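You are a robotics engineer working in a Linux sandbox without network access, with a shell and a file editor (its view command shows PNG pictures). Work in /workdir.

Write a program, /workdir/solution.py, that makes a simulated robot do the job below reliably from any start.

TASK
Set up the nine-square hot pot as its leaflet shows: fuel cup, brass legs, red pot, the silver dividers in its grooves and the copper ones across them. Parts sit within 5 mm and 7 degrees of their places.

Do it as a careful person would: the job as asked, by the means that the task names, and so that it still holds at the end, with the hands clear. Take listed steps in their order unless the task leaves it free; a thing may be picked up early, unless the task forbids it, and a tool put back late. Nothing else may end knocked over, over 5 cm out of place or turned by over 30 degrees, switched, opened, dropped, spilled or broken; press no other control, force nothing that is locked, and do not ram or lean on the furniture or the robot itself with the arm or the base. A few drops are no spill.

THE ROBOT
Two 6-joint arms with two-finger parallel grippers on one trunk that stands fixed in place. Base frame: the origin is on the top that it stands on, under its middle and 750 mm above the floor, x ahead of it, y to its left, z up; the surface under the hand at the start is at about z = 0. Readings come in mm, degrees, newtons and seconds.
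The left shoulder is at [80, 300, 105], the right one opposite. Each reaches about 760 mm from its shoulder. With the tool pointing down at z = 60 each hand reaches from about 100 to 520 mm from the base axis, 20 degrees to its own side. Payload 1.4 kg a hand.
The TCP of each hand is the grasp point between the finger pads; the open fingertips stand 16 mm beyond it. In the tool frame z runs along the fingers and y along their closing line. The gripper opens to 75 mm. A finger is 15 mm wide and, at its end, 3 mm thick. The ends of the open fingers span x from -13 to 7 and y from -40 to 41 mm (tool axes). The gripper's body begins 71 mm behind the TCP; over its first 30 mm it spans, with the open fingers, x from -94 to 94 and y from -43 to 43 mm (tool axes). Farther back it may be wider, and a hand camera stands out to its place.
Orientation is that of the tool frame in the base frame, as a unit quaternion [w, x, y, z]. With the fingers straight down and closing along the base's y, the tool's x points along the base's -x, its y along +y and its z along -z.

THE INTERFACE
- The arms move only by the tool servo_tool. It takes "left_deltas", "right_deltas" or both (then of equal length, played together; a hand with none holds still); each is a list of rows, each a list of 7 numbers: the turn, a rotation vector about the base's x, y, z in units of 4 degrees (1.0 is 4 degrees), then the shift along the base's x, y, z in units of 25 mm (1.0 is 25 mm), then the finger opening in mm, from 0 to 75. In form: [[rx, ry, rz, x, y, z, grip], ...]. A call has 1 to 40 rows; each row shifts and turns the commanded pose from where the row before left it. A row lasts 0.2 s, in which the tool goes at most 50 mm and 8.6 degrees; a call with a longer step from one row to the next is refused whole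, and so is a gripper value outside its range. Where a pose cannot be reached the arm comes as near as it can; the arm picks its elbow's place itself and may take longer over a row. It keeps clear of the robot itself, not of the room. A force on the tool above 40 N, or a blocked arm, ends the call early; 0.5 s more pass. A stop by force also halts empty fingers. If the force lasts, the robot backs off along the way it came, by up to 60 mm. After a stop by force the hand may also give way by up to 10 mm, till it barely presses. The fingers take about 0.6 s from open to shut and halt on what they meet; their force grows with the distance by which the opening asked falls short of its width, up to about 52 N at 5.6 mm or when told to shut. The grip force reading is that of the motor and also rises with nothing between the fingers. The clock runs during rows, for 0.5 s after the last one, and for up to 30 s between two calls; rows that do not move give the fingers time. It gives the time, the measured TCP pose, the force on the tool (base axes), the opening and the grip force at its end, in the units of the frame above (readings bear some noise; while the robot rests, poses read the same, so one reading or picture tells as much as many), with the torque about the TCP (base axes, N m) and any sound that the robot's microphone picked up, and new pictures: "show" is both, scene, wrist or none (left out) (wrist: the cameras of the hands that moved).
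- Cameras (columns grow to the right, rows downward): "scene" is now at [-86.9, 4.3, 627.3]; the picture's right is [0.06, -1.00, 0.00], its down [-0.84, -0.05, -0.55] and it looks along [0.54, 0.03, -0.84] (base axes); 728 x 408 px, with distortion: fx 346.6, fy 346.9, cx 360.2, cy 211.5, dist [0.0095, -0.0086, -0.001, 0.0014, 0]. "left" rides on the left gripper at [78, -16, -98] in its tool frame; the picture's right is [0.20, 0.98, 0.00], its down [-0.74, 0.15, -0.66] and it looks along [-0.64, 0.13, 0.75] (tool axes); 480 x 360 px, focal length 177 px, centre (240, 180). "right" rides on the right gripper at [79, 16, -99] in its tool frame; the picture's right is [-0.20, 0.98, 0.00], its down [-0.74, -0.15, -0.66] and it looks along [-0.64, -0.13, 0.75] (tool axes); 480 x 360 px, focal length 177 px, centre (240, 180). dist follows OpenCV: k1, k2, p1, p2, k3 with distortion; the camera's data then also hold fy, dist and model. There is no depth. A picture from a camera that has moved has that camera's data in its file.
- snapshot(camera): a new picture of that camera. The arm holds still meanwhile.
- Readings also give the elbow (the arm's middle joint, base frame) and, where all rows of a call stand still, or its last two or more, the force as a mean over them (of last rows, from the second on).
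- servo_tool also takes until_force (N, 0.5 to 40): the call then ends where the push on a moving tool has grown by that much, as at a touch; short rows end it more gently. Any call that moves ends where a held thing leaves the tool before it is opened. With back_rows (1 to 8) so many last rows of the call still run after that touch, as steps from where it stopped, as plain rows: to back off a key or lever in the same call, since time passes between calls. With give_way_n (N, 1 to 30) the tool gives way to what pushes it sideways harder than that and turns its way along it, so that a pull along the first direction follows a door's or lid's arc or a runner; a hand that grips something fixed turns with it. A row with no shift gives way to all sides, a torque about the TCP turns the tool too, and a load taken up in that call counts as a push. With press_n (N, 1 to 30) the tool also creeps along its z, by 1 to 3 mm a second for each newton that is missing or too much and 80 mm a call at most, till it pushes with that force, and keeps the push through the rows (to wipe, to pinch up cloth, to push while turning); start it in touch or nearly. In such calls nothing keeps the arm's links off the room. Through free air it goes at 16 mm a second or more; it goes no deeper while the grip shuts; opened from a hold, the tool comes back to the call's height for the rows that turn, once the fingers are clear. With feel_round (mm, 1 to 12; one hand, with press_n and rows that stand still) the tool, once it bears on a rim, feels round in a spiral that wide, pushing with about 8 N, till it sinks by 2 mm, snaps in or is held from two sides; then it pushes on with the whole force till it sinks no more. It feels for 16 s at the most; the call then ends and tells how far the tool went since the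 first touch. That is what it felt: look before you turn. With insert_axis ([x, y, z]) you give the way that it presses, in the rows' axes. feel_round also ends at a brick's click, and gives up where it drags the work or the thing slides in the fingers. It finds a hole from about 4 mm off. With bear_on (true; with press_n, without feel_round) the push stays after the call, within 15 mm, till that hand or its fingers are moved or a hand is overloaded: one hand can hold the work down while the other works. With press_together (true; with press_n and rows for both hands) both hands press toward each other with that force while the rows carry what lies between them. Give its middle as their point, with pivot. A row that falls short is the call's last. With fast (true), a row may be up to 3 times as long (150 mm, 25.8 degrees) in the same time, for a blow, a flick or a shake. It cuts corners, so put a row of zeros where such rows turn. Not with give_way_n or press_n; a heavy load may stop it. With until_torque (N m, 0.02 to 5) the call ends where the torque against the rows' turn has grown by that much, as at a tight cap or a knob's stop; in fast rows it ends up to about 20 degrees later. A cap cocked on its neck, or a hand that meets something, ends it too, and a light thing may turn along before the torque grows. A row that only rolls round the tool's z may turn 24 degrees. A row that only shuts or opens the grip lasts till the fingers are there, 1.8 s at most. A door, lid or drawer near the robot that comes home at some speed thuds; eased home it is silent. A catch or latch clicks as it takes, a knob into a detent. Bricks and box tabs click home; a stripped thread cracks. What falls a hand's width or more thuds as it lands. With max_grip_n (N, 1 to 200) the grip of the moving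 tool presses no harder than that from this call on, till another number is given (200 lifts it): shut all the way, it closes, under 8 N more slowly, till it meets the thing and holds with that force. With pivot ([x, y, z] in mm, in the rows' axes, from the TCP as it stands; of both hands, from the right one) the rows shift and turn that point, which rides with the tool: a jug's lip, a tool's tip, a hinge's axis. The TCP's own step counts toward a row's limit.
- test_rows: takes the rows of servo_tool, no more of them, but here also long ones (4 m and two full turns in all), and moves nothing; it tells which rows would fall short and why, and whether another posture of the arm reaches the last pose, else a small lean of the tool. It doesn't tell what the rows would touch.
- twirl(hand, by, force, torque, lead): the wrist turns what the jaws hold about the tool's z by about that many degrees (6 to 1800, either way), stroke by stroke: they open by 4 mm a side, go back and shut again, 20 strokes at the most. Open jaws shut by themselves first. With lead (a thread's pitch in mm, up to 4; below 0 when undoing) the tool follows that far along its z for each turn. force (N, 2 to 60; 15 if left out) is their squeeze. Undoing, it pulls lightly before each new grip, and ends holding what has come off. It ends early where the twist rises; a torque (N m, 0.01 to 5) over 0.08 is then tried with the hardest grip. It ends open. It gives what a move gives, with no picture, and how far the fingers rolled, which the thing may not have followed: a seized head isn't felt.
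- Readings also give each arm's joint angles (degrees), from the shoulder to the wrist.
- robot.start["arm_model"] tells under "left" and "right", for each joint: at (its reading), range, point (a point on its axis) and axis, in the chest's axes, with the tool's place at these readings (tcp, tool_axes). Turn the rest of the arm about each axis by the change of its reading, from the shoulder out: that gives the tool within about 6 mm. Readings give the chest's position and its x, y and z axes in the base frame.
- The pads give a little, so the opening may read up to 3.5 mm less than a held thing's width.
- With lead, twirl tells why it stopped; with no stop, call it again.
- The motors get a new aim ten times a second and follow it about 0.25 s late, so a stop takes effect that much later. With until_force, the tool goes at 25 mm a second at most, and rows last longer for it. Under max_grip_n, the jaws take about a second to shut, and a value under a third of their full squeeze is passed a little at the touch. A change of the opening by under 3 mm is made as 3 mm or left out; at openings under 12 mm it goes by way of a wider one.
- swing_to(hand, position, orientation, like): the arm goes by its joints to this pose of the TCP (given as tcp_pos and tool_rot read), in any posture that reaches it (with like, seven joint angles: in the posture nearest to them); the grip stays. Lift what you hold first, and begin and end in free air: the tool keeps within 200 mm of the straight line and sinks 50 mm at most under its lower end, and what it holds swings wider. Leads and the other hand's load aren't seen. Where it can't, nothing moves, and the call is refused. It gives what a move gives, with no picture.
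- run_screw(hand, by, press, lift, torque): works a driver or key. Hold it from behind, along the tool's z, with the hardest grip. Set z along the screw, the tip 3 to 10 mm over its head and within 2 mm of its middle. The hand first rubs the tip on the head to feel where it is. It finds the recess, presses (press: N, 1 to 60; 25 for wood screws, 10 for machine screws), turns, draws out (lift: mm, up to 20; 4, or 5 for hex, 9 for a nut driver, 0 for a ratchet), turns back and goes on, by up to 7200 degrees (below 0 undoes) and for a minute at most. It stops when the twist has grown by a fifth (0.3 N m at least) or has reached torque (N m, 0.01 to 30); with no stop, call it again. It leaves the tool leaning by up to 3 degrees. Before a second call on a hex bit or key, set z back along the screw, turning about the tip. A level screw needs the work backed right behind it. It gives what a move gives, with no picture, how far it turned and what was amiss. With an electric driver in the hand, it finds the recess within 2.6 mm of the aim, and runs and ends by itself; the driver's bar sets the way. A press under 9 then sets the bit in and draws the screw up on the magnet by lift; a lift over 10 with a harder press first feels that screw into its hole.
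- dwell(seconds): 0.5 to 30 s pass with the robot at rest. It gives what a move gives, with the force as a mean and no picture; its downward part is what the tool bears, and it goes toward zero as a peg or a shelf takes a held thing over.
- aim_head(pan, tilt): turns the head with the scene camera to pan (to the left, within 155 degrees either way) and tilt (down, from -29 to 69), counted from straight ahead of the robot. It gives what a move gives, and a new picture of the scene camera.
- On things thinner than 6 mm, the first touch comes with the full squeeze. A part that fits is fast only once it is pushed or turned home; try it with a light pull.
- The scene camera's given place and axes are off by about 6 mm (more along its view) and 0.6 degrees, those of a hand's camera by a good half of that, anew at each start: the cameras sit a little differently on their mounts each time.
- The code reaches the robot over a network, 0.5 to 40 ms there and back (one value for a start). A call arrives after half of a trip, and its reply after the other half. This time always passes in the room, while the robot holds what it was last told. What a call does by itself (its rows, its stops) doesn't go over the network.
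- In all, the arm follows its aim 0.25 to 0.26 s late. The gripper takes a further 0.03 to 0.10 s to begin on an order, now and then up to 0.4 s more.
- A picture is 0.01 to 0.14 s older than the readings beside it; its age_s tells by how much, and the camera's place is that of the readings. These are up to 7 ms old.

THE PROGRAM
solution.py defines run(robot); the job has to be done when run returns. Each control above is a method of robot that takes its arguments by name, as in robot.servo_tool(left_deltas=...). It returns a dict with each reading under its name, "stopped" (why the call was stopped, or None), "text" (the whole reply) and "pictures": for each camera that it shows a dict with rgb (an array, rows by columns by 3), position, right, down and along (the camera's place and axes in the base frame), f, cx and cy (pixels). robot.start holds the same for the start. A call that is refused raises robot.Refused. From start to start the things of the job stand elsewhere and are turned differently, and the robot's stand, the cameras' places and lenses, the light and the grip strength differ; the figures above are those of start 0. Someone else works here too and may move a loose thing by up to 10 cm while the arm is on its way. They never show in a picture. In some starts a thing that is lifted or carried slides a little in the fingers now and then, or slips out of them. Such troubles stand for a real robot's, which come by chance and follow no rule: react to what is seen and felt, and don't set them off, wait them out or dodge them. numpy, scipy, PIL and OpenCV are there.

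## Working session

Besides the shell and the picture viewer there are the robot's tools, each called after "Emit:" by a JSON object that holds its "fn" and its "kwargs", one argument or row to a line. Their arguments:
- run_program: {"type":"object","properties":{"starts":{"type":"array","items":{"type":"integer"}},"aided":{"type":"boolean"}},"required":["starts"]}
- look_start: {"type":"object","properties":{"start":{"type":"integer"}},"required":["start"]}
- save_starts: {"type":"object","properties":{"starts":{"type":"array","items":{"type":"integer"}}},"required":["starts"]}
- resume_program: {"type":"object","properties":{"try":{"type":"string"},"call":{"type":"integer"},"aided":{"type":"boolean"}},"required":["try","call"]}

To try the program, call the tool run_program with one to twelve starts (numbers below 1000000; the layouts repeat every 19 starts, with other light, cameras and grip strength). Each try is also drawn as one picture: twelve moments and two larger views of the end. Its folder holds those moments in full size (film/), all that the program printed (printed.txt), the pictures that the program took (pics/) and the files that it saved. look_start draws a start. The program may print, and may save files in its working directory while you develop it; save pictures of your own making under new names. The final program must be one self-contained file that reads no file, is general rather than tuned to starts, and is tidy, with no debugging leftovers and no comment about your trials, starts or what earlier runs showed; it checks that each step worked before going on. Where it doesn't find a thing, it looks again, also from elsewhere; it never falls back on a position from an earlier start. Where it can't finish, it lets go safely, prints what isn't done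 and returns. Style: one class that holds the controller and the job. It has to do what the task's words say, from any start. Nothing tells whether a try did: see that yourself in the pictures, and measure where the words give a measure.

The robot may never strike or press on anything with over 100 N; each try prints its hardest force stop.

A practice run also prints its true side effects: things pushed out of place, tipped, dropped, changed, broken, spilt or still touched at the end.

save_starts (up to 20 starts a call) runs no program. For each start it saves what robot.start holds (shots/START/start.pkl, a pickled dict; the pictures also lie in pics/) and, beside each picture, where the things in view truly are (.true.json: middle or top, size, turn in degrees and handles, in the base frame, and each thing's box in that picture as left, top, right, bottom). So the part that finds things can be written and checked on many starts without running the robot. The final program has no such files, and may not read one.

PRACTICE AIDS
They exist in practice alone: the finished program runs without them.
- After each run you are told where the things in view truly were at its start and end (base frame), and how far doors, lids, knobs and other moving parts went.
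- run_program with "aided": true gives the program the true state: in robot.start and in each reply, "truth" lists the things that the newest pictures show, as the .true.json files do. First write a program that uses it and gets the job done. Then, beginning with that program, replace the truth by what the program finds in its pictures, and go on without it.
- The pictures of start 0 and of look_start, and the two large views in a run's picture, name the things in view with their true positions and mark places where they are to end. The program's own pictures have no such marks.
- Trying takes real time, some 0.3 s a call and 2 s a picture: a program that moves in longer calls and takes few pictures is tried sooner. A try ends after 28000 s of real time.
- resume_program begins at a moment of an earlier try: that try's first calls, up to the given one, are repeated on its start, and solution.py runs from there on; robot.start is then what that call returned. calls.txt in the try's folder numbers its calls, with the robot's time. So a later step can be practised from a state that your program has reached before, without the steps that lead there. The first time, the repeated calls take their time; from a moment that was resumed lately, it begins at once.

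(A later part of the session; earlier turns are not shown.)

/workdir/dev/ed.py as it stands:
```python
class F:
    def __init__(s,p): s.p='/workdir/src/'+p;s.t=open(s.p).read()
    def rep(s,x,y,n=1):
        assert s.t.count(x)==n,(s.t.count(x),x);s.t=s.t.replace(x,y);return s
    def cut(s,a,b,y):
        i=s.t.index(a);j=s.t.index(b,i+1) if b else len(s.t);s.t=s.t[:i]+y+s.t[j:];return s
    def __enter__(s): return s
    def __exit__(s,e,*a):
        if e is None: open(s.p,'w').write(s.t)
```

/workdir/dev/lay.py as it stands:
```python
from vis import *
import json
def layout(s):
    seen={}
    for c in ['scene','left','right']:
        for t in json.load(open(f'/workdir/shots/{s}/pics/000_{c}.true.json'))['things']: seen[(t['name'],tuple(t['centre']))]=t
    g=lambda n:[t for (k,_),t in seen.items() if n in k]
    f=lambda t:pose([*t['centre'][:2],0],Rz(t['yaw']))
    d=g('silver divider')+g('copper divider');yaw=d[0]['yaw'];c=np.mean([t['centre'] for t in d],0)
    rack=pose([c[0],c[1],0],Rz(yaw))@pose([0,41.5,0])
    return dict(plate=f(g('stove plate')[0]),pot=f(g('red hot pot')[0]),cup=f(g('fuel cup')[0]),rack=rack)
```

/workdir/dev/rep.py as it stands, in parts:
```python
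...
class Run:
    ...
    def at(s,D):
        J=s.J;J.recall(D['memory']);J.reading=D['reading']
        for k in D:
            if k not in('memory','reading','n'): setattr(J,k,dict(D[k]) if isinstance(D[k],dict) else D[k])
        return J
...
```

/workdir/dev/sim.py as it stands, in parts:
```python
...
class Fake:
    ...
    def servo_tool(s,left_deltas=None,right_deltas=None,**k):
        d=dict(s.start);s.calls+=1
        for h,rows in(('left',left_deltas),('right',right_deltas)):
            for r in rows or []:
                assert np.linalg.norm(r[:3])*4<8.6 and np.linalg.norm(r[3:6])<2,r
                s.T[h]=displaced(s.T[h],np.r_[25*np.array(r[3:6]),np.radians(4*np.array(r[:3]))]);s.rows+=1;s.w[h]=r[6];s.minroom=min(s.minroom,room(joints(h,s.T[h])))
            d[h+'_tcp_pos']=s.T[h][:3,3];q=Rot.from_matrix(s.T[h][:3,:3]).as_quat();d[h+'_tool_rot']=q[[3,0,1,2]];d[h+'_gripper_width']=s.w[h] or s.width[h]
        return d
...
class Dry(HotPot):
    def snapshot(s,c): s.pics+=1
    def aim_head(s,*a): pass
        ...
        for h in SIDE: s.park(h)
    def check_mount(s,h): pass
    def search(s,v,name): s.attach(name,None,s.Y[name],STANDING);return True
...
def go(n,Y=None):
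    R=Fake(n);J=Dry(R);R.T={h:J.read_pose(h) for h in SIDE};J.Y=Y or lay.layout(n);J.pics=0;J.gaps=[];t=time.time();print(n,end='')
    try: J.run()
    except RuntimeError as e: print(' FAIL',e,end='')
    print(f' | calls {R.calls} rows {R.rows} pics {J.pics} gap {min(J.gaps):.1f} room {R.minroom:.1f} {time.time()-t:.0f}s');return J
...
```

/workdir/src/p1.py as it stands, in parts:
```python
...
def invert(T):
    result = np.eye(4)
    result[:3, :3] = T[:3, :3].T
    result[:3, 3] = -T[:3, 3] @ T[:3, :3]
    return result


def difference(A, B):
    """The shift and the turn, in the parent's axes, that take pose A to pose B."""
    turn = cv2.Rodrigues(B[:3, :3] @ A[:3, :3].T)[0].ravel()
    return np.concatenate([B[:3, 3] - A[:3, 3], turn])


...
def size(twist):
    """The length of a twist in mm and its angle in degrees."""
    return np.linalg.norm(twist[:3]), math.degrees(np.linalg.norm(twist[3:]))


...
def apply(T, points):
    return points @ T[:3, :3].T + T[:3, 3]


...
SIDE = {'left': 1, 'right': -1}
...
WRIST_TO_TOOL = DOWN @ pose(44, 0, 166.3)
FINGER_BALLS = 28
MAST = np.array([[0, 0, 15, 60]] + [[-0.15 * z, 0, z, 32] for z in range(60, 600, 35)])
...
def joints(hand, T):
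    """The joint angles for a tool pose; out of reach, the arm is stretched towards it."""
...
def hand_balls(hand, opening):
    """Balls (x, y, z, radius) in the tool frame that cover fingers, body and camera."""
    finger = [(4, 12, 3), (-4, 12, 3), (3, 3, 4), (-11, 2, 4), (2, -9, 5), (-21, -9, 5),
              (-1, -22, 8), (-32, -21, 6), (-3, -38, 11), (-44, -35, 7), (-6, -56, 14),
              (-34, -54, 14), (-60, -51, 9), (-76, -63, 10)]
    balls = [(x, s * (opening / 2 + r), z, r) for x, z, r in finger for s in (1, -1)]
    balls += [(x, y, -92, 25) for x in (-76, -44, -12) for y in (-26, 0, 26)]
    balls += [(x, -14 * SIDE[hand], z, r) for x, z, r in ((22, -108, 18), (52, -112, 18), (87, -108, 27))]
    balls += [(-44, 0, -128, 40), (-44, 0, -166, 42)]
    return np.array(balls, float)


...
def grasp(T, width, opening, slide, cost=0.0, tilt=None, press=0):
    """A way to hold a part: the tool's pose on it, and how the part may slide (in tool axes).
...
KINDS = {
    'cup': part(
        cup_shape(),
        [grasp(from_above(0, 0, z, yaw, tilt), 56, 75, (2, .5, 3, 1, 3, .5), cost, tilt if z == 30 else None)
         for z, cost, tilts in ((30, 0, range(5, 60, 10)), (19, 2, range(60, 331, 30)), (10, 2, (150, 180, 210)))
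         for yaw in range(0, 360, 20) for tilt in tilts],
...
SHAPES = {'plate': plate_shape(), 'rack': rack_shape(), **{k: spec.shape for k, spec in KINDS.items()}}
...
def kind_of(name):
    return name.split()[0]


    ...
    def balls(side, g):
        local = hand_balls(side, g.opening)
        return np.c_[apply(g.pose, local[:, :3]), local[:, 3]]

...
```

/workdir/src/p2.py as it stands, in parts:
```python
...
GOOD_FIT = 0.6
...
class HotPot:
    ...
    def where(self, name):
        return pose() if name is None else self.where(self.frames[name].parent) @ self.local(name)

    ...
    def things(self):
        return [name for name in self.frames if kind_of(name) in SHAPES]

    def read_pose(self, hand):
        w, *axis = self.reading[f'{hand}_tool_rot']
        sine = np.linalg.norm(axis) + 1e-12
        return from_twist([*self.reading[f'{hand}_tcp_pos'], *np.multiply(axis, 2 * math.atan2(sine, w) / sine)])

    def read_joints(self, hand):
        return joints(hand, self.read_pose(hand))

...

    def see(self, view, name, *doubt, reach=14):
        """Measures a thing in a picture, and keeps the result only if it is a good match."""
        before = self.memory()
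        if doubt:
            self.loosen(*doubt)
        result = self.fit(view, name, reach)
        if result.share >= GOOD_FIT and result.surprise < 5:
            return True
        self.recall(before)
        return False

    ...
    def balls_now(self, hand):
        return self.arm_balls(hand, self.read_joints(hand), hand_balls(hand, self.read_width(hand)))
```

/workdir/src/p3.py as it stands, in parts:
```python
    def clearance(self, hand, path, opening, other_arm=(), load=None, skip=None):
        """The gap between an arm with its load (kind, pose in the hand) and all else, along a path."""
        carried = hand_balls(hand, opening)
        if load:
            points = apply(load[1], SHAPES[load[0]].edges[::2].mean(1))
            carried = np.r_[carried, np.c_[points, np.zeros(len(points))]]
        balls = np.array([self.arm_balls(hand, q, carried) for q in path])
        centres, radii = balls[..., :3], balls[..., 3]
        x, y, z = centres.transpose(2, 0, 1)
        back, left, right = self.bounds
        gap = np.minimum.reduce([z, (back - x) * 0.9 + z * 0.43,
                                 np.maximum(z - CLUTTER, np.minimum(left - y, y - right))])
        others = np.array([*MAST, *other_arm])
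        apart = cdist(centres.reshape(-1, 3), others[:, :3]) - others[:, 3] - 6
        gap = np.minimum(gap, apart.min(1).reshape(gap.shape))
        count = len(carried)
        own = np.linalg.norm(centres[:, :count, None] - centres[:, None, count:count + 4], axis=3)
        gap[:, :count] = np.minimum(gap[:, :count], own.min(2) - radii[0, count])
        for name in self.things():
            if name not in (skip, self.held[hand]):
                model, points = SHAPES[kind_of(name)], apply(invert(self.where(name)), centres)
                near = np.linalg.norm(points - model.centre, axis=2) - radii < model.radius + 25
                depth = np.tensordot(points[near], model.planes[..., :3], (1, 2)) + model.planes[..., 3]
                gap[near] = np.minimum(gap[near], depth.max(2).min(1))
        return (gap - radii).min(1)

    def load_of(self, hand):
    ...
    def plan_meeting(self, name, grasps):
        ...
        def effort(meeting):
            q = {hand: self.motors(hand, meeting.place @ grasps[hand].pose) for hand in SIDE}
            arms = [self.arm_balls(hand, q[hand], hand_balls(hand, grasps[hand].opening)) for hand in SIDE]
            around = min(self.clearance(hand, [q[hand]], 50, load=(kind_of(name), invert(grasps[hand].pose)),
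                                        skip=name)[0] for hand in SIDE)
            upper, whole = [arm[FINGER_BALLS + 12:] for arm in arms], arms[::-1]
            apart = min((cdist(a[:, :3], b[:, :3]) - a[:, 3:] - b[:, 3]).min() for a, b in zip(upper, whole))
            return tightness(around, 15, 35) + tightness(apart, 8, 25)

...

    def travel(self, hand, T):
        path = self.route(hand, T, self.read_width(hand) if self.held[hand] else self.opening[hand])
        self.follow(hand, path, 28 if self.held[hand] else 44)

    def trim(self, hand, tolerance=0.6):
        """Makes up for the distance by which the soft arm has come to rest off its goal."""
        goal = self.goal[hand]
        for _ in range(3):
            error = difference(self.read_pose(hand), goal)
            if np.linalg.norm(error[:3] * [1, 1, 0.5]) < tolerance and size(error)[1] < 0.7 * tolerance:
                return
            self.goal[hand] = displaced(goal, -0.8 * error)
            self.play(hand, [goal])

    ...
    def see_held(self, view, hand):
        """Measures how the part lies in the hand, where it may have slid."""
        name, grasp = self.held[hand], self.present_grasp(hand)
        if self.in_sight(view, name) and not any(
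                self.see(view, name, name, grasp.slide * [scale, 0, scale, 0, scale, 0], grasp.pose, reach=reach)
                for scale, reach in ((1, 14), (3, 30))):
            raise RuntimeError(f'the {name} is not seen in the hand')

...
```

```bash
cd /workdir; cat > dev/q.py <<'E'
exec(open('/workdir/dev/rep.py').read().split("if __name__")[0])
R=Run('011_start5');last=-1
def d(A,B):
    t=difference(A,B);return np.r_[t[:3],np.degrees(t[3:])]
for e in R.log:
    n=e['before']['n']
    if 255<n<310 and n!=last:
        last=n;J=R.at(e['before']);print(n,e['kind'],'goal-read',d(J.read_pose('right'),J.goal['right']),'cmd-read',d(J.read_pose('right'),J.command['right']),J.read_joints('right'))
print(R.calls[297][3]['text'][300:1000]);print(np.round(R.calls[297][2]['right_deltas'],1)[:,:6].T)
E
python dev/q.py
```

```text
256 snap goal-read [ 1.   0.7 -0.7  0.2  0.1  0.2] cmd-read [ 2.5  1.2 -0.6  0.2 -0.2  0. ] [-40.2  -0.2  92.   78.   90.1  -0. ]
263 snap goal-read [ 0.9  0.7 -0.7  0.2  0.2  0.2] cmd-read [ 2.4  1.2 -0.6  0.3 -0.1  0. ] [-40.2  -0.3  92.1  77.9  90.   -0. ]
266 recover goal-read [ 0.9  0.7 -0.7  0.2  0.2  0.2] cmd-read [ 2.4  1.2 -0.6  0.3 -0.1  0. ] [-40.2  -0.3  92.1  77.9  90.   -0. ]
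267 lose goal-read [ 0.9  0.7 -0.7  0.2  0.2  0.2] cmd-read [ 2.4  1.2 -0.6  0.3 -0.1  0. ] [-40.2  -0.3  92.1  77.9  90.   -0. ]
268 review goal-read [-0.8 -0.5 -0.1  0.2  0.3 -0.1] cmd-read [ 0.7 -0.1 -0.1  0.3 -0.  -0.2] [-40.   -1.1  83.6  85.2  90.    0.2]
271 snap goal-read [-0.3  0.7 -3.2  0.3  0.4  0.2] cmd-read [ 1.2  1.2 -3.1  0.3  0.1  0. ] [-40.1  -0.1  91.4  78.2  90.    0.1]
272 snap goal-read [-0.3  0.7 -3.2  0.3  0.4  0.2] cmd-read [ 1.2  1.2 -3.1  0.3  0.1  0. ] [-40.1  -0.1  91.4  78.2  90.    0.1]
274 snap goal-read [-0.6 -1.  -0.1 -0.5  0.1 -0.3] cmd-read [ 0.9 -0.6 -0.  -0.2  0.2 -0.4] [ 45.3 -27.8  96.2  83.1  87.5  -1.3]
276 snap goal-read [ 0.8  0.2 -0.  -0.4  0.1 -0.2] cmd-read [ 2.3  0.7  0.1 -0.1  0.2 -0.3] [ 44.6 -28.2  96.7  83.1  87.8  -0.8]
278 snap goal-read [ 0.8 -0.1  0.1 -0.5 -0.  -0.3] cmd-read [ 2.4  0.3  0.2 -0.1  0.  -0.4] [ 44.4 -28.   96.7  83.1  87.7  -0.8]
280 snap goal-read [ 0.8 -0.4 -1.5  0.   0.4  0. ] cmd-read [ 2.3  0.1 -1.4  0.1  0.  -0.2] [-40.2  -0.4  92.   78.   89.8  -0.1]
282 snap goal-read [-0.3  1.9 -1.3 -0.3 -0.4 -0.3] cmd-read [ 1.3  2.3 -1.2 -0.2 -0.1 -0.4] [ 33.1  -6.9 117.2  58.7  63.4 -71.6]
285 snap goal-read [-0.3 -0.4 -0.2  0.1  0.1  0. ] cmd-read [ 1.5  0.6 -1.5 -0.2  0.2 -0.4] [ 37.1  -5.5 120.4  52.   65.9 -66.6]
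296 snap goal-read [ 4.6  1.4  0.6  0.5 -0.9 -0.3] cmd-read [24.5 16.9  7.3  4.1 -5.3 -0.8] [ 41.2  -3.5 120.   49.1  66.6 -62.8]
298 snap goal-read [-18.1 -12.8  -3.4  -3.6   0.6  -3.6] cmd-read [ 1.9  2.6  3.3  0.7 -0.6  0.1] [ 71.  -29.2 121.7  43.4  96.6 -97.3]
300 snap goal-read [-18.1 -12.8  -3.2  -3.6   0.6  -3.6] cmd-read [ 1.9  2.6  3.5  0.7 -0.6  0.1] [ 71.  -29.2 121.8  43.4  96.6 -97.3]
303 snap goal-read [-18.  -12.8  -3.1  -3.6   0.6  -3.6] cmd-read [ 2.   2.6  3.6  0.7 -0.6  0.1] [ 71.  -29.2 121.8  43.3  96.6 -97.3]
306 release goal-read [-18.  -12.7  -3.1  -3.6   0.6  -3.6] cmd-read [ 2.   2.7  3.6  0.7 -0.6  0.1] [ 71.  -29.3 121.8  43.4  96.6 -97.3]
308 recover goal-read [0. 0. 0. 0. 0. 0.] cmd-read [0. 0. 0. 0. 0. 0.] [  65.8  -34.6  114.9   50.6   89.7 -102.8]
eft_elbow: [75.1, 312.0, 368.9]
right_tcp_pos: [218.6, -31.5, 220.5]
right_tool_rot: [-0.353, 0.918, -0.116, 0.137]
right_ft_force: [-0.5, 1.2, 0.9]
right_mean force: [-0.57, 0.52, -0.59]
right_moment: [-0.01, 0.03, -0.05]
right_gripper_width: 50.9
right_finger_force: 50.1
right_joint angles: [70.9, -29.2, 0.0, 121.7, 43.3, 96.5, -97.3]
right_elbow: [24.0, -402.9, 335.1]
right joints allow a turn about the tool's z of: [230.0, -10.0]
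chest position: [0.0, 0.1, 105.1]
chest axes: [[1.0, 0.0, 0.0], [0.0, 1.0, 0.0], [0.0, 0.0, 1.0]]
head pan, tilt: [0.0, 57.9]
[[ 0.   0.  -0.  -0.  -0.  -0.  -0.1 -0.4 -0.3 -0.2 -0.1 -0.   0.1  0.1  0.1  0.2  0.2  0.   0.   0.   0.   0.   0.   0.   0. ]
 [ 0.   0.  -0.  -0.  -0.  -0.  -0.4 -1.1 -1.2 -1.3 -1.3 -1.3 -1.3 -1.3 -1.2 -1.2 -1.1 -0.1 -0.  -0.  -0.  -0.  -0.   0.   0. ]
 [ 0.   0.  -0.  -0.  -0.  -0.   0.3  1.   1.1  1.1  1.1  1.1  1.1  1.1  1.   1.   0.9  0.1  0.   0.   0.   0.   0.   0.   0. ]
 [ 0.   0.  -0.1 -0.4 -0.5 -0.6 -0.5 -0.1 -0.1 -0.2 -0.2 -0.2 -0.2 -0.2 -0.2 -0.2 -0.2  0.3  0.3  0.3  0.2  0.1  0.   0.   0. ]
 [ 0.  -0.  -0.1 -0.4 -0.5 -0.6 -0.4  0.2  0.2  0.2  0.1  0.1  0.1  0.1  0.1  0.   0.   0.6  0.6  0.5  0.4  0.2  0.1  0.   0. ]
 [ 0.1  0.3  0.3 -0.  -0.  -0.   0.2  0.5  0.5  0.5  0.5  0.5  0.5  0.5  0.5  0.5  0.5  0.1  0.   0.   0.   0.  -0.   0.   0. ]]
```

```bash
cd /workdir; cat > dev/q.py <<'E'
exec(open('/workdir/dev/rep.py').read().split("if __name__")[0])
import glob
R=Run('011_start5')
for n0,ns in ((285,(285,287,289,291)),(296,(295,))):
  e=[e for e in R.log if e['before']['n']==n0][-1];J=R.at(e['before'])
  for n in ns:
    if n!=285: J.reading=R.calls[n][3]
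    B=J.balls_now('right');out=[]
    for name in J.things():
        if name=='silver 2': continue
        m=SHAPES[kind_of(name)];p=apply(invert(J.where(name)),B[:,:3]);g=(np.tensordot(p,m.planes[...,:3],(1,2))+m.planes[...,3]).max(2).min(1)-B[:,3]
        out.append((round(g.min(),1),name,int(g.argmin())))
    print(n,sorted(out)[:3])
A=[]
for d in glob.glob('runs/010*'):
    R=Run(d)
    for e in R.log:
        if e['kind']=='snap':
            J=R.at(e['before'])
            for h in SIDE: A.append([J.held[h]=='pot',*size(difference(J.read_pose(h),J.command[h])),*size(difference(J.goal[h],J.command[h]))])
A=np.array(A)
for k in (0,1): print(np.percentile(A[A[:,0]==k,1:],[50,90,99,100],axis=0))
E
python dev/q.py
```

```text
285 [(np.float64(6.9), 'copper 1', 1), (np.float64(9.4), 'silver 1', 0), (np.float64(20.2), 'pot', 27)]
287 [(np.float64(6.3), 'copper 1', 13), (np.float64(6.3), 'silver 1', 16), (np.float64(6.6), 'pot', 27)]
289 [(np.float64(7.1), 'pot', 27), (np.float64(7.1), 'silver 1', 16), (np.float64(7.5), 'copper 1', 13)]
291 [(np.float64(5.2), 'pot', 28), (np.float64(5.9), 'copper 1', 17), (np.float64(9.0), 'silver 1', 39)]
295 [(np.float64(8.1), 'pot', 27), (np.float64(18.9), 'copper 1', 9), (np.float64(25.5), 'silver 1', 4)]
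[[1.6 0.4 1.3 0.3]
 [2.9 0.6 2.9 0.7]
 [4.8 1.5 4.5 1. ]
 [6.7 2.5 5.2 2.1]]
[[10.3  3.1  9.4  2.8]
 [14.5  4.  14.4  4.1]
 [14.9  4.2 15.2  4.4]
 [15.   4.2 15.3  4.5]]
```

```bash
cd /workdir; cat > dev/e_11.py <<'E'
import sys;sys.path.insert(0,'/workdir/dev')
from ed import F
with F('p1.py') as f:
    f.rep("(-76, -63, 10)]","(-78, -65, 13)]")
    f.rep("for y in (-26, 0, 26)]\n","for y in (-26, 0, 26)]\n    balls += [(-84, y, -84, 18) for y in (-36, 36)]\n")
    f.rep("FINGER_BALLS = 28","FINGER_BALLS, GRIPPER_BALLS = 28, 42")
with F('p3.py') as f:
    f.rep("FINGER_BALLS + 12","GRIPPER_BALLS")
    f.rep('''    def travel(self, hand, T):
''','''    def travel(self, hand, T):
        if not self.laden(hand):
            self.goal[hand] = self.command[hand]
''')
    f.rep('''    def trim(self''','''    def laden(self, hand):
        return self.held[hand] is not None and KINDS[kind_of(self.held[hand])].heavy

    def trim(self''')
    f.rep('''            if np.linalg.norm(error[:3] * [1, 1, 0.5]) < tolerance and size(error)[1] < 0.7 * tolerance:
                return
''','''            near = np.linalg.norm(error[:3] * [1, 1, 0.5]) < tolerance and size(error)[1] < 0.7 * tolerance
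            if near or size(difference(self.read_pose(hand), self.command[hand]))[1] > 2.8 + 3 * self.laden(hand):
                return
''')
    f.rep('''    def see(self''','''    def see(self''',0)
    f.rep('''                self.see(view, name, name, grasp.slide * [scale, 0, scale, 0, scale, 0], grasp.pose, reach=reach)
                for scale, reach in ((1, 14), (3, 30))):''','''                self.see(view, name, name, grasp.slide * scale ** np.array([1, 0, 1, 0, 1, 0]), grasp.pose,
                         reach=10 * scale + 4, least=least)
                for least in (0.8, GOOD_FIT) for scale in (1, 3, 2)):''')
with F('p2.py') as f:
    f.rep("def see(self, view, name, *doubt, reach=14):","def see(self, view, name, *doubt, reach=14, least=GOOD_FIT):")
    f.rep("if result.share >= GOOD_FIT and","if result.share >= least and")
E
python - <<'E'
t=open('/workdir/dev/e_11.py').read().replace("grasp.slide * scale ** np.array([1, 0, 1, 0, 1, 0])","grasp.slide * [scale, 0, scale, 0, scale, 0]")
exec(t)
E
cat dev/simall.sh; sed -i "s/    def check_mount(s,h): pass/    def check_mount(s,h): pass\n    def verify(s,*a): pass/; s/d=dict(s.start);s.calls+=1/d=dict(s.start,text='',stopped=None);s.calls+=1/" dev/sim.py; time sh dev/simall.sh 2>&1 | cut -c1-330
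```

```text
cd /workdir/dev; (python sim.py 0 1 2 3 4 5 6 7 8 9 > /tmp/o1 2>&1 &  python sim.py 10 11 12 13 14 15 16 17 18 > /tmp/o2 2>&1; wait); cat /tmp/o1 /tmp/o2
0 FAIL the plate is nowhere to be seen | calls 4 rows 32 pics 1 gap 60.0 room 3.4 0s
1 FAIL the plate is nowhere to be seen | calls 4 rows 32 pics 1 gap 60.0 room 3.0 0s
2 FAIL the plate is nowhere to be seen | calls 4 rows 32 pics 1 gap 60.0 room 3.1 0s
3 FAIL the plate is nowhere to be seen | calls 4 rows 32 pics 1 gap 60.0 room 2.8 0s
4 FAIL the plate is nowhere to be seen | calls 4 rows 32 pics 1 gap 60.0 room 3.0 0s
5 FAIL the plate is nowhere to be seen | calls 4 rows 32 pics 1 gap 60.0 room 2.8 0s
6 FAIL the plate is nowhere to be seen | calls 4 rows 32 pics 1 gap 60.0 room 2.8 0s
7 FAIL the plate is nowhere to be seen | calls 4 rows 32 pics 1 gap 60.0 room 2.5 0s
8 FAIL the plate is nowhere to be seen | calls 4 rows 32 pics 1 gap 60.0 room 3.2 0s
9 FAIL the plate is nowhere to be seen | calls 4 rows 32 pics 1 gap 60.0 room 3.4 0s
10 FAIL the plate is nowhere to be seen | calls 4 rows 32 pics 1 gap 60.0 room 2.8 0s
11 FAIL the plate is nowhere to be seen | calls 4 rows 32 pics 1 gap 60.0 room 3.3 0s
12 FAIL the plate is nowhere to be seen | calls 4 rows 32 pics 1 gap 60.0 room 3.7 0s
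13 FAIL the plate is nowhere to be seen | calls 4 rows 32 pics 1 gap 60.0 room 2.7 0s
14 FAIL the plate is nowhere to be seen | calls 4 rows 32 pics 1 gap 60.0 room 3.5 0s
15 FAIL the plate is nowhere to be seen | calls 4 rows 32 pics 1 gap 60.0 room 2.9 0s
16 FAIL the plate is nowhere to be seen | calls 4 rows 32 pics 1 gap 60.0 room 3.2 0s
17 FAIL the plate is nowhere to be seen | calls 4 rows 32 pics 1 gap 60.0 room 3.5 0s
18 FAIL the plate is nowhere to be seen | calls 4 rows 32 pics 1 gap 60.0 room 2.8 0s
real	0m0.811s
user	0m1.416s
sys	0m0.115s
```

```bash
cd /workdir; sed -i "s/def snapshot(s,c): s.pics+=1/def snapshot(s,c): s.pics+=1;return 1/" dev/sim.py; time sh dev/simall.sh 2>&1 | cut -c1-330
```

```text
0 cup:l4 leg:r1 leg:r2 leg:r4 leg:r1 pot:l1 sil:r21(78,36,t25) >l4(-40,36,t30) sil:r21(78,36,t25) >l4(-40,36,t30) cop:r3(0,36,t25) cop:r3(0,36,t20)The hot pot is set up.
 | calls 203 rows 2094 pics 78 gap 9.5 room 2.5 27s
1 cup:l4 leg:l5 leg:r13 leg:r12 leg:r0 pot:l21 sil:l6(-10,36,t30) sil:l3(-24,36,t25) cop:r36(0,36,t0) >l23(74,26,t150) >r9(0,36,t35) cop:r7(0,36,t25)The hot pot is set up.
 | calls 205 rows 2135 pics 78 gap 7.0 room 2.5 27s
2 cup:l4 leg:r1 leg:r2 leg:r6 leg:r8 pot:l0 sil:r7(0,36,t25) sil:r3(0,36,t25) cop:r3(0,36,t20) cop:r3(0,36,t20)The hot pot is set up.
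 | calls 188 rows 1925 pics 70 gap 13.4 room 2.5 25s
3 cup:l4 leg:r1 leg:r0 leg:r1 leg:r0 pot:l0 sil:r26(78,36,t15) >l8(-40,36,t35) sil:r27(78,36,t15) >l8(-40,36,t35) cop:r3(0,36,t20) cop:r3(0,36,t20)The hot pot is set up.
 | calls 204 rows 2084 pics 78 gap 10.3 room 2.5 25s
4 [gap -4 at 0/46 right None [] [ 263.3 -470.6  176.1] [-40.  -0.  92.  78.  90.  -0.]] [gap -4 at 20/23 right None [] [ 263.3 -470.6  176.1] [-40.   0.  92.  78.  90.   0.]] [NOWAY left {'left': None, 'right': None} [263.3 470.6 176.1] [-40.  -0.  92.  78.  90.  -0.] [199.3 112.8 219.2] [ 53.3 -20.5 100.9  71.5  90.   -0. ] ] F
5 [gap -5 at 0/47 right None [] [ 263.3 -470.6  176.1] [-40.  -0.  92.  78.  90.  -0.]] [gap -5 at 20/24 right None [] [ 270.6 -457.2  180. ] [-36.7  -1.2  92.3  78.   90.   -0. ]] cup:l4 leg:l3 leg:r3 [gap -5 at 0/52 right None [] [ 263.3 -470.6  176.1] [-40.  -0.  92.  78.  90.  -0.]] [gap -5 at 44/56 right None [] [ 220.7 -42
 | calls 189 rows 1878 pics 70 gap -5.0 room 2.5 26s
6 cup:l4 leg:l1 leg:r3 leg:r1 leg:r2 pot:l21 sil:r4(0,36,t25) sil:l3(0,36,t25) cop:l3(0,36,t25) cop:l3(0,36,t25)The hot pot is set up.
 | calls 189 rows 1898 pics 70 gap 10.4 room 2.5 25s
7 [gap -5 at 0/42 left None [] [263.3 470.6 176.1] [-40.   0.  92.  78.  90.  -0.]] [gap -5 at 0/6 left None [] [247.4 -33.  219.2] [60.6 11.3 72.  68.7 90.   0. ]] [gap -5 at 0/6 left None [] [247.4 -33.  219.2] [60.6 11.3 72.  68.7 90.   0. ]] [gap -5 at 0/23 left None [] [247.4 -33.  219.2] [60.6 11.3 72.  68.7 90.   0. ]] [g
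 | calls 190 rows 1827 pics 70 gap -5.0 room 2.5 20s
8 cup:l4 leg:r1 leg:r0 leg:r1 leg:r0 pot:l0 sil:l3(-10,36,t25) sil:r25(78,36,t20) >l6(-40,36,t30) cop:r3(0,36,t25) cop:r3(0,36,t20)The hot pot is set up.
 | calls 195 rows 1986 pics 74 gap 11.3 room 2.5 26s
9 [gap -5 at 0/47 left None [] [263.3 470.6 176.1] [-40.  -0.  92.  78.  90.  -0.]] [gap 3 at 23/34 left None [] [183.6 254.6 249.4] [ 20.2 -39.6 101.8  85.5  90.   -0. ]] [gap -5 at 16/37 left None [] [219.7 306.7 221.9] [ -2.4 -30.8 104.2  82.7  90.   -0. ]] cup:l4 [gap -5 at 0/50 left None [] [263.3 470.6 176.1] [-40.   0.  9
 | calls 189 rows 1820 pics 70 gap -5.0 room 2.5 21s
10 [gap -5 at 0/37 right None [] [ 263.3 -470.6  176.1] [-40.  -0.  92.  78.  90.  -0.]] [gap 0 at 3/6 right None [] [216.5 -27.6 219.2] [60.1 -3.8 88.2 67.6 90.   0. ]] [gap 0 at 3/6 right None [] [216.5 -27.6 219.2] [60.1 -3.8 88.2 67.6 90.   0. ]] [gap -5 at 20/34 right None [] [ 162.1 -226.   242.4] [ 35.9 -47.4 107.8  80.6 
 [gap -5 at 0/8 right None [] [ 257.9 -466.1  215.5] [-40.   -0.7  83.4  85.5  90.   -0. ]]Trouble: no hand can bring the leg to its place.
 [gap -5 at 0/8 right None [] [ 257.9 -466.1  215.5] [-40.   -0.7  83.4  85.5  90.   -0. ]]Trouble: no hand can bring the leg to its place.
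 [gap -5 at 0/8 right None [] [ 257.9 -466.1  215.5] [-40.   -0.7  83.4  85.5  90.   -0. ]]Trouble: no hand can bring the leg to its place.
 [gap -5 at 0/8 right None [] [ 257.9 -466.1  215.5] [-40.   -0.7  83.4  85.5  90.   -0. ]]Trouble: no hand can bring the leg to its place.
 [gap -5 at 0/8 right None [] [ 257.9 -466.1  215.5] [-40.   -0.7  83.4  85.5  90.   -0. ]]Trouble: no hand can bring the leg to its place.
 [gap -5 at 0/8 right None [] [ 257.9 -466.1  215.5] [-40.   -0.7  83.4  85.5  90.   -0. ]]Trouble: no hand can bring the leg to its place.
 [gap -5 at 0/8 right None [] [ 257.9 -466.1  215.5] [-40.   -0.7  83.4  85.5  90.   -0. ]]Trouble: no hand can bring the leg to its place.
 [gap -5 at 0/8 right None [] [ 257.9 -466.1  215.5] [-40.   -0.7  83.4  85.5  90.   -0. ]]Trouble: no hand can bring the leg to its place.
 [gap -5 at 0/8 right None [] [ 257.9 -466.1  215.5] [-40.   -0.7  83.4  85.5  90.   -0. ]]Trouble: no hand can bring the leg to its place.
 [gap -5 at 0/8 right None [] [ 257.9 -466.1  215.5] [-40.   -0.7  83.4  85.5  90.   -0. ]]Trouble: no hand can bring the leg to its place.
 [gap -5 at 0/8 right None [] [ 257.9 -466.1  215.5] [-40.   -0.7  83.4  85.5  90.   -0. ]]Trouble: no hand can bring the leg to its place.
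 [gap -5 at 0/8 right None [] [ 257.9 -466.1  215.5] [-40.   -0.7  83.4  85.5  90.   -0. ]]Trouble: no hand can bring the leg to its place.
 [gap -5 at 0/8 right None [] [ 257.9 -466.1  215.5] [-40.   -0.7  83.4  85.5  90.   -0. ]]Trouble: no hand can bring the leg to its place.
 [gap -5 at 0/8 right None [] [ 257.9 -466.1  215.5] [-40.   -0.7  83.4  85.5  90.   -0. ]]Not in place: pot, silver 1, silver 2, copper 1, copper 2, leg 2, leg 4
 | calls 102 rows 815 pics 27 gap -5.0 room 2.5 52s
11 [gap -0 at 0/47 right None [] [ 263.3 -470.6  176.1] [-40.  -0.  92.  78.  90.  -0.]] [gap -0 at 20/23 right None [] [ 263.3 -470.6  176.1] [-40.   0.  92.  78.  90.   0.]] cup:l4 leg:r1 [gap -0 at 0/47 right None [] [ 263.3 -470.6  176.1] [-40.  -0.  92.  78.  90.  -0.]] [gap -0 at 38/49 right None [] [ 209.6 -425.6  176.1] 
 | calls 204 rows 2159 pics 78 gap -0.3 room 2.5 33s
12Traceback (most recent call last):
  File "/workdir/dev/sim.py", line 54, in <module>
    for n in map(int,sys.argv[1:]): go(n)
                                    ~~^^^
  File "/workdir/dev/sim.py", line 50, in go
    try: J.run()
         ~~~~~^^
  File "sol", line 1766, in run
  File "sol", line 1354, in survey
  File "sol", line 1306, in gaze
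  File "sol", line 1262, in travel
  File "sol", line 1253, in follow
  File "sol", line 1219, in play
  File "/workdir/dev/sim.py", line 17, in servo_tool
    assert np.linalg.norm(r[:3])*4<8.6 and np.linalg.norm(r[3:6])<2,r
           ^^^^^^^^^^^^^^^^^^^^^^^^^^^^^^^^^^^^^^^^^^^^^^^^^^^^^^^^
AssertionError: [0.7490339848509768, 0.8797498905175777, 0.13498727020395213, 0.11653059098117069, 2.225028751033866, 0.0015646478221117378, 75.0]
real	3m44.034s
user	5m1.507s
sys	0m0.678s
```

```bash
cd /workdir; cat > dev/e_12.py <<'E'
import sys;sys.path.insert(0,'/workdir/dev')
from ed import F
with F('p3.py') as f:
    f.rep('''        return (gap - radii).min(1)
''','''        return np.delete(gap - radii, count, 1).min(1)
''')
    f.rep('''        count = len(carried)
        own =''','''        own =''')
    f.rep('''        centres, radii = balls[..., :3], balls[..., 3]
''','''        centres, radii, count = balls[..., :3], balls[..., 3], len(carried)
''')
E
python dev/e_12.py; cd dev; cat > q.py <<'E'
exec(open('sim.py').read().split("if __name__")[0])
_f=Dry.follow
def follow(s,h,path,pace):
    Q=np.array([joints(h,s.goal[h])]+path);j=np.abs(np.diff(Q,axis=0)).max(1)
    if j.max()>8: print('\nJUMP',j.argmax(),len(j),'\n',Q[max(0,j.argmax()-2):j.argmax()+4])
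    _f(s,h,path,pace)
Dry.follow=follow
Dry.advance=lambda s:True
for n in range(19):
    try: go(n)
    except AssertionError as e: print(e)
E
python q.py 2>&1 | cut -c1-200 | grep -v "^ |"
```

```text
0The hot pot is set up.
1The hot pot is set up.
2The hot pot is set up.
3The hot pot is set up.
4The hot pot is set up.
5The hot pot is set up.
6The hot pot is set up.
7The hot pot is set up.
8The hot pot is set up.
9The hot pot is set up.
10The hot pot is set up.
11The hot pot is set up.
12The hot pot is set up.
13The hot pot is set up.
14The hot pot is set up.
15The hot pot is set up.
16The hot pot is set up.
17The hot pot is set up.
18The hot pot is set up.
```

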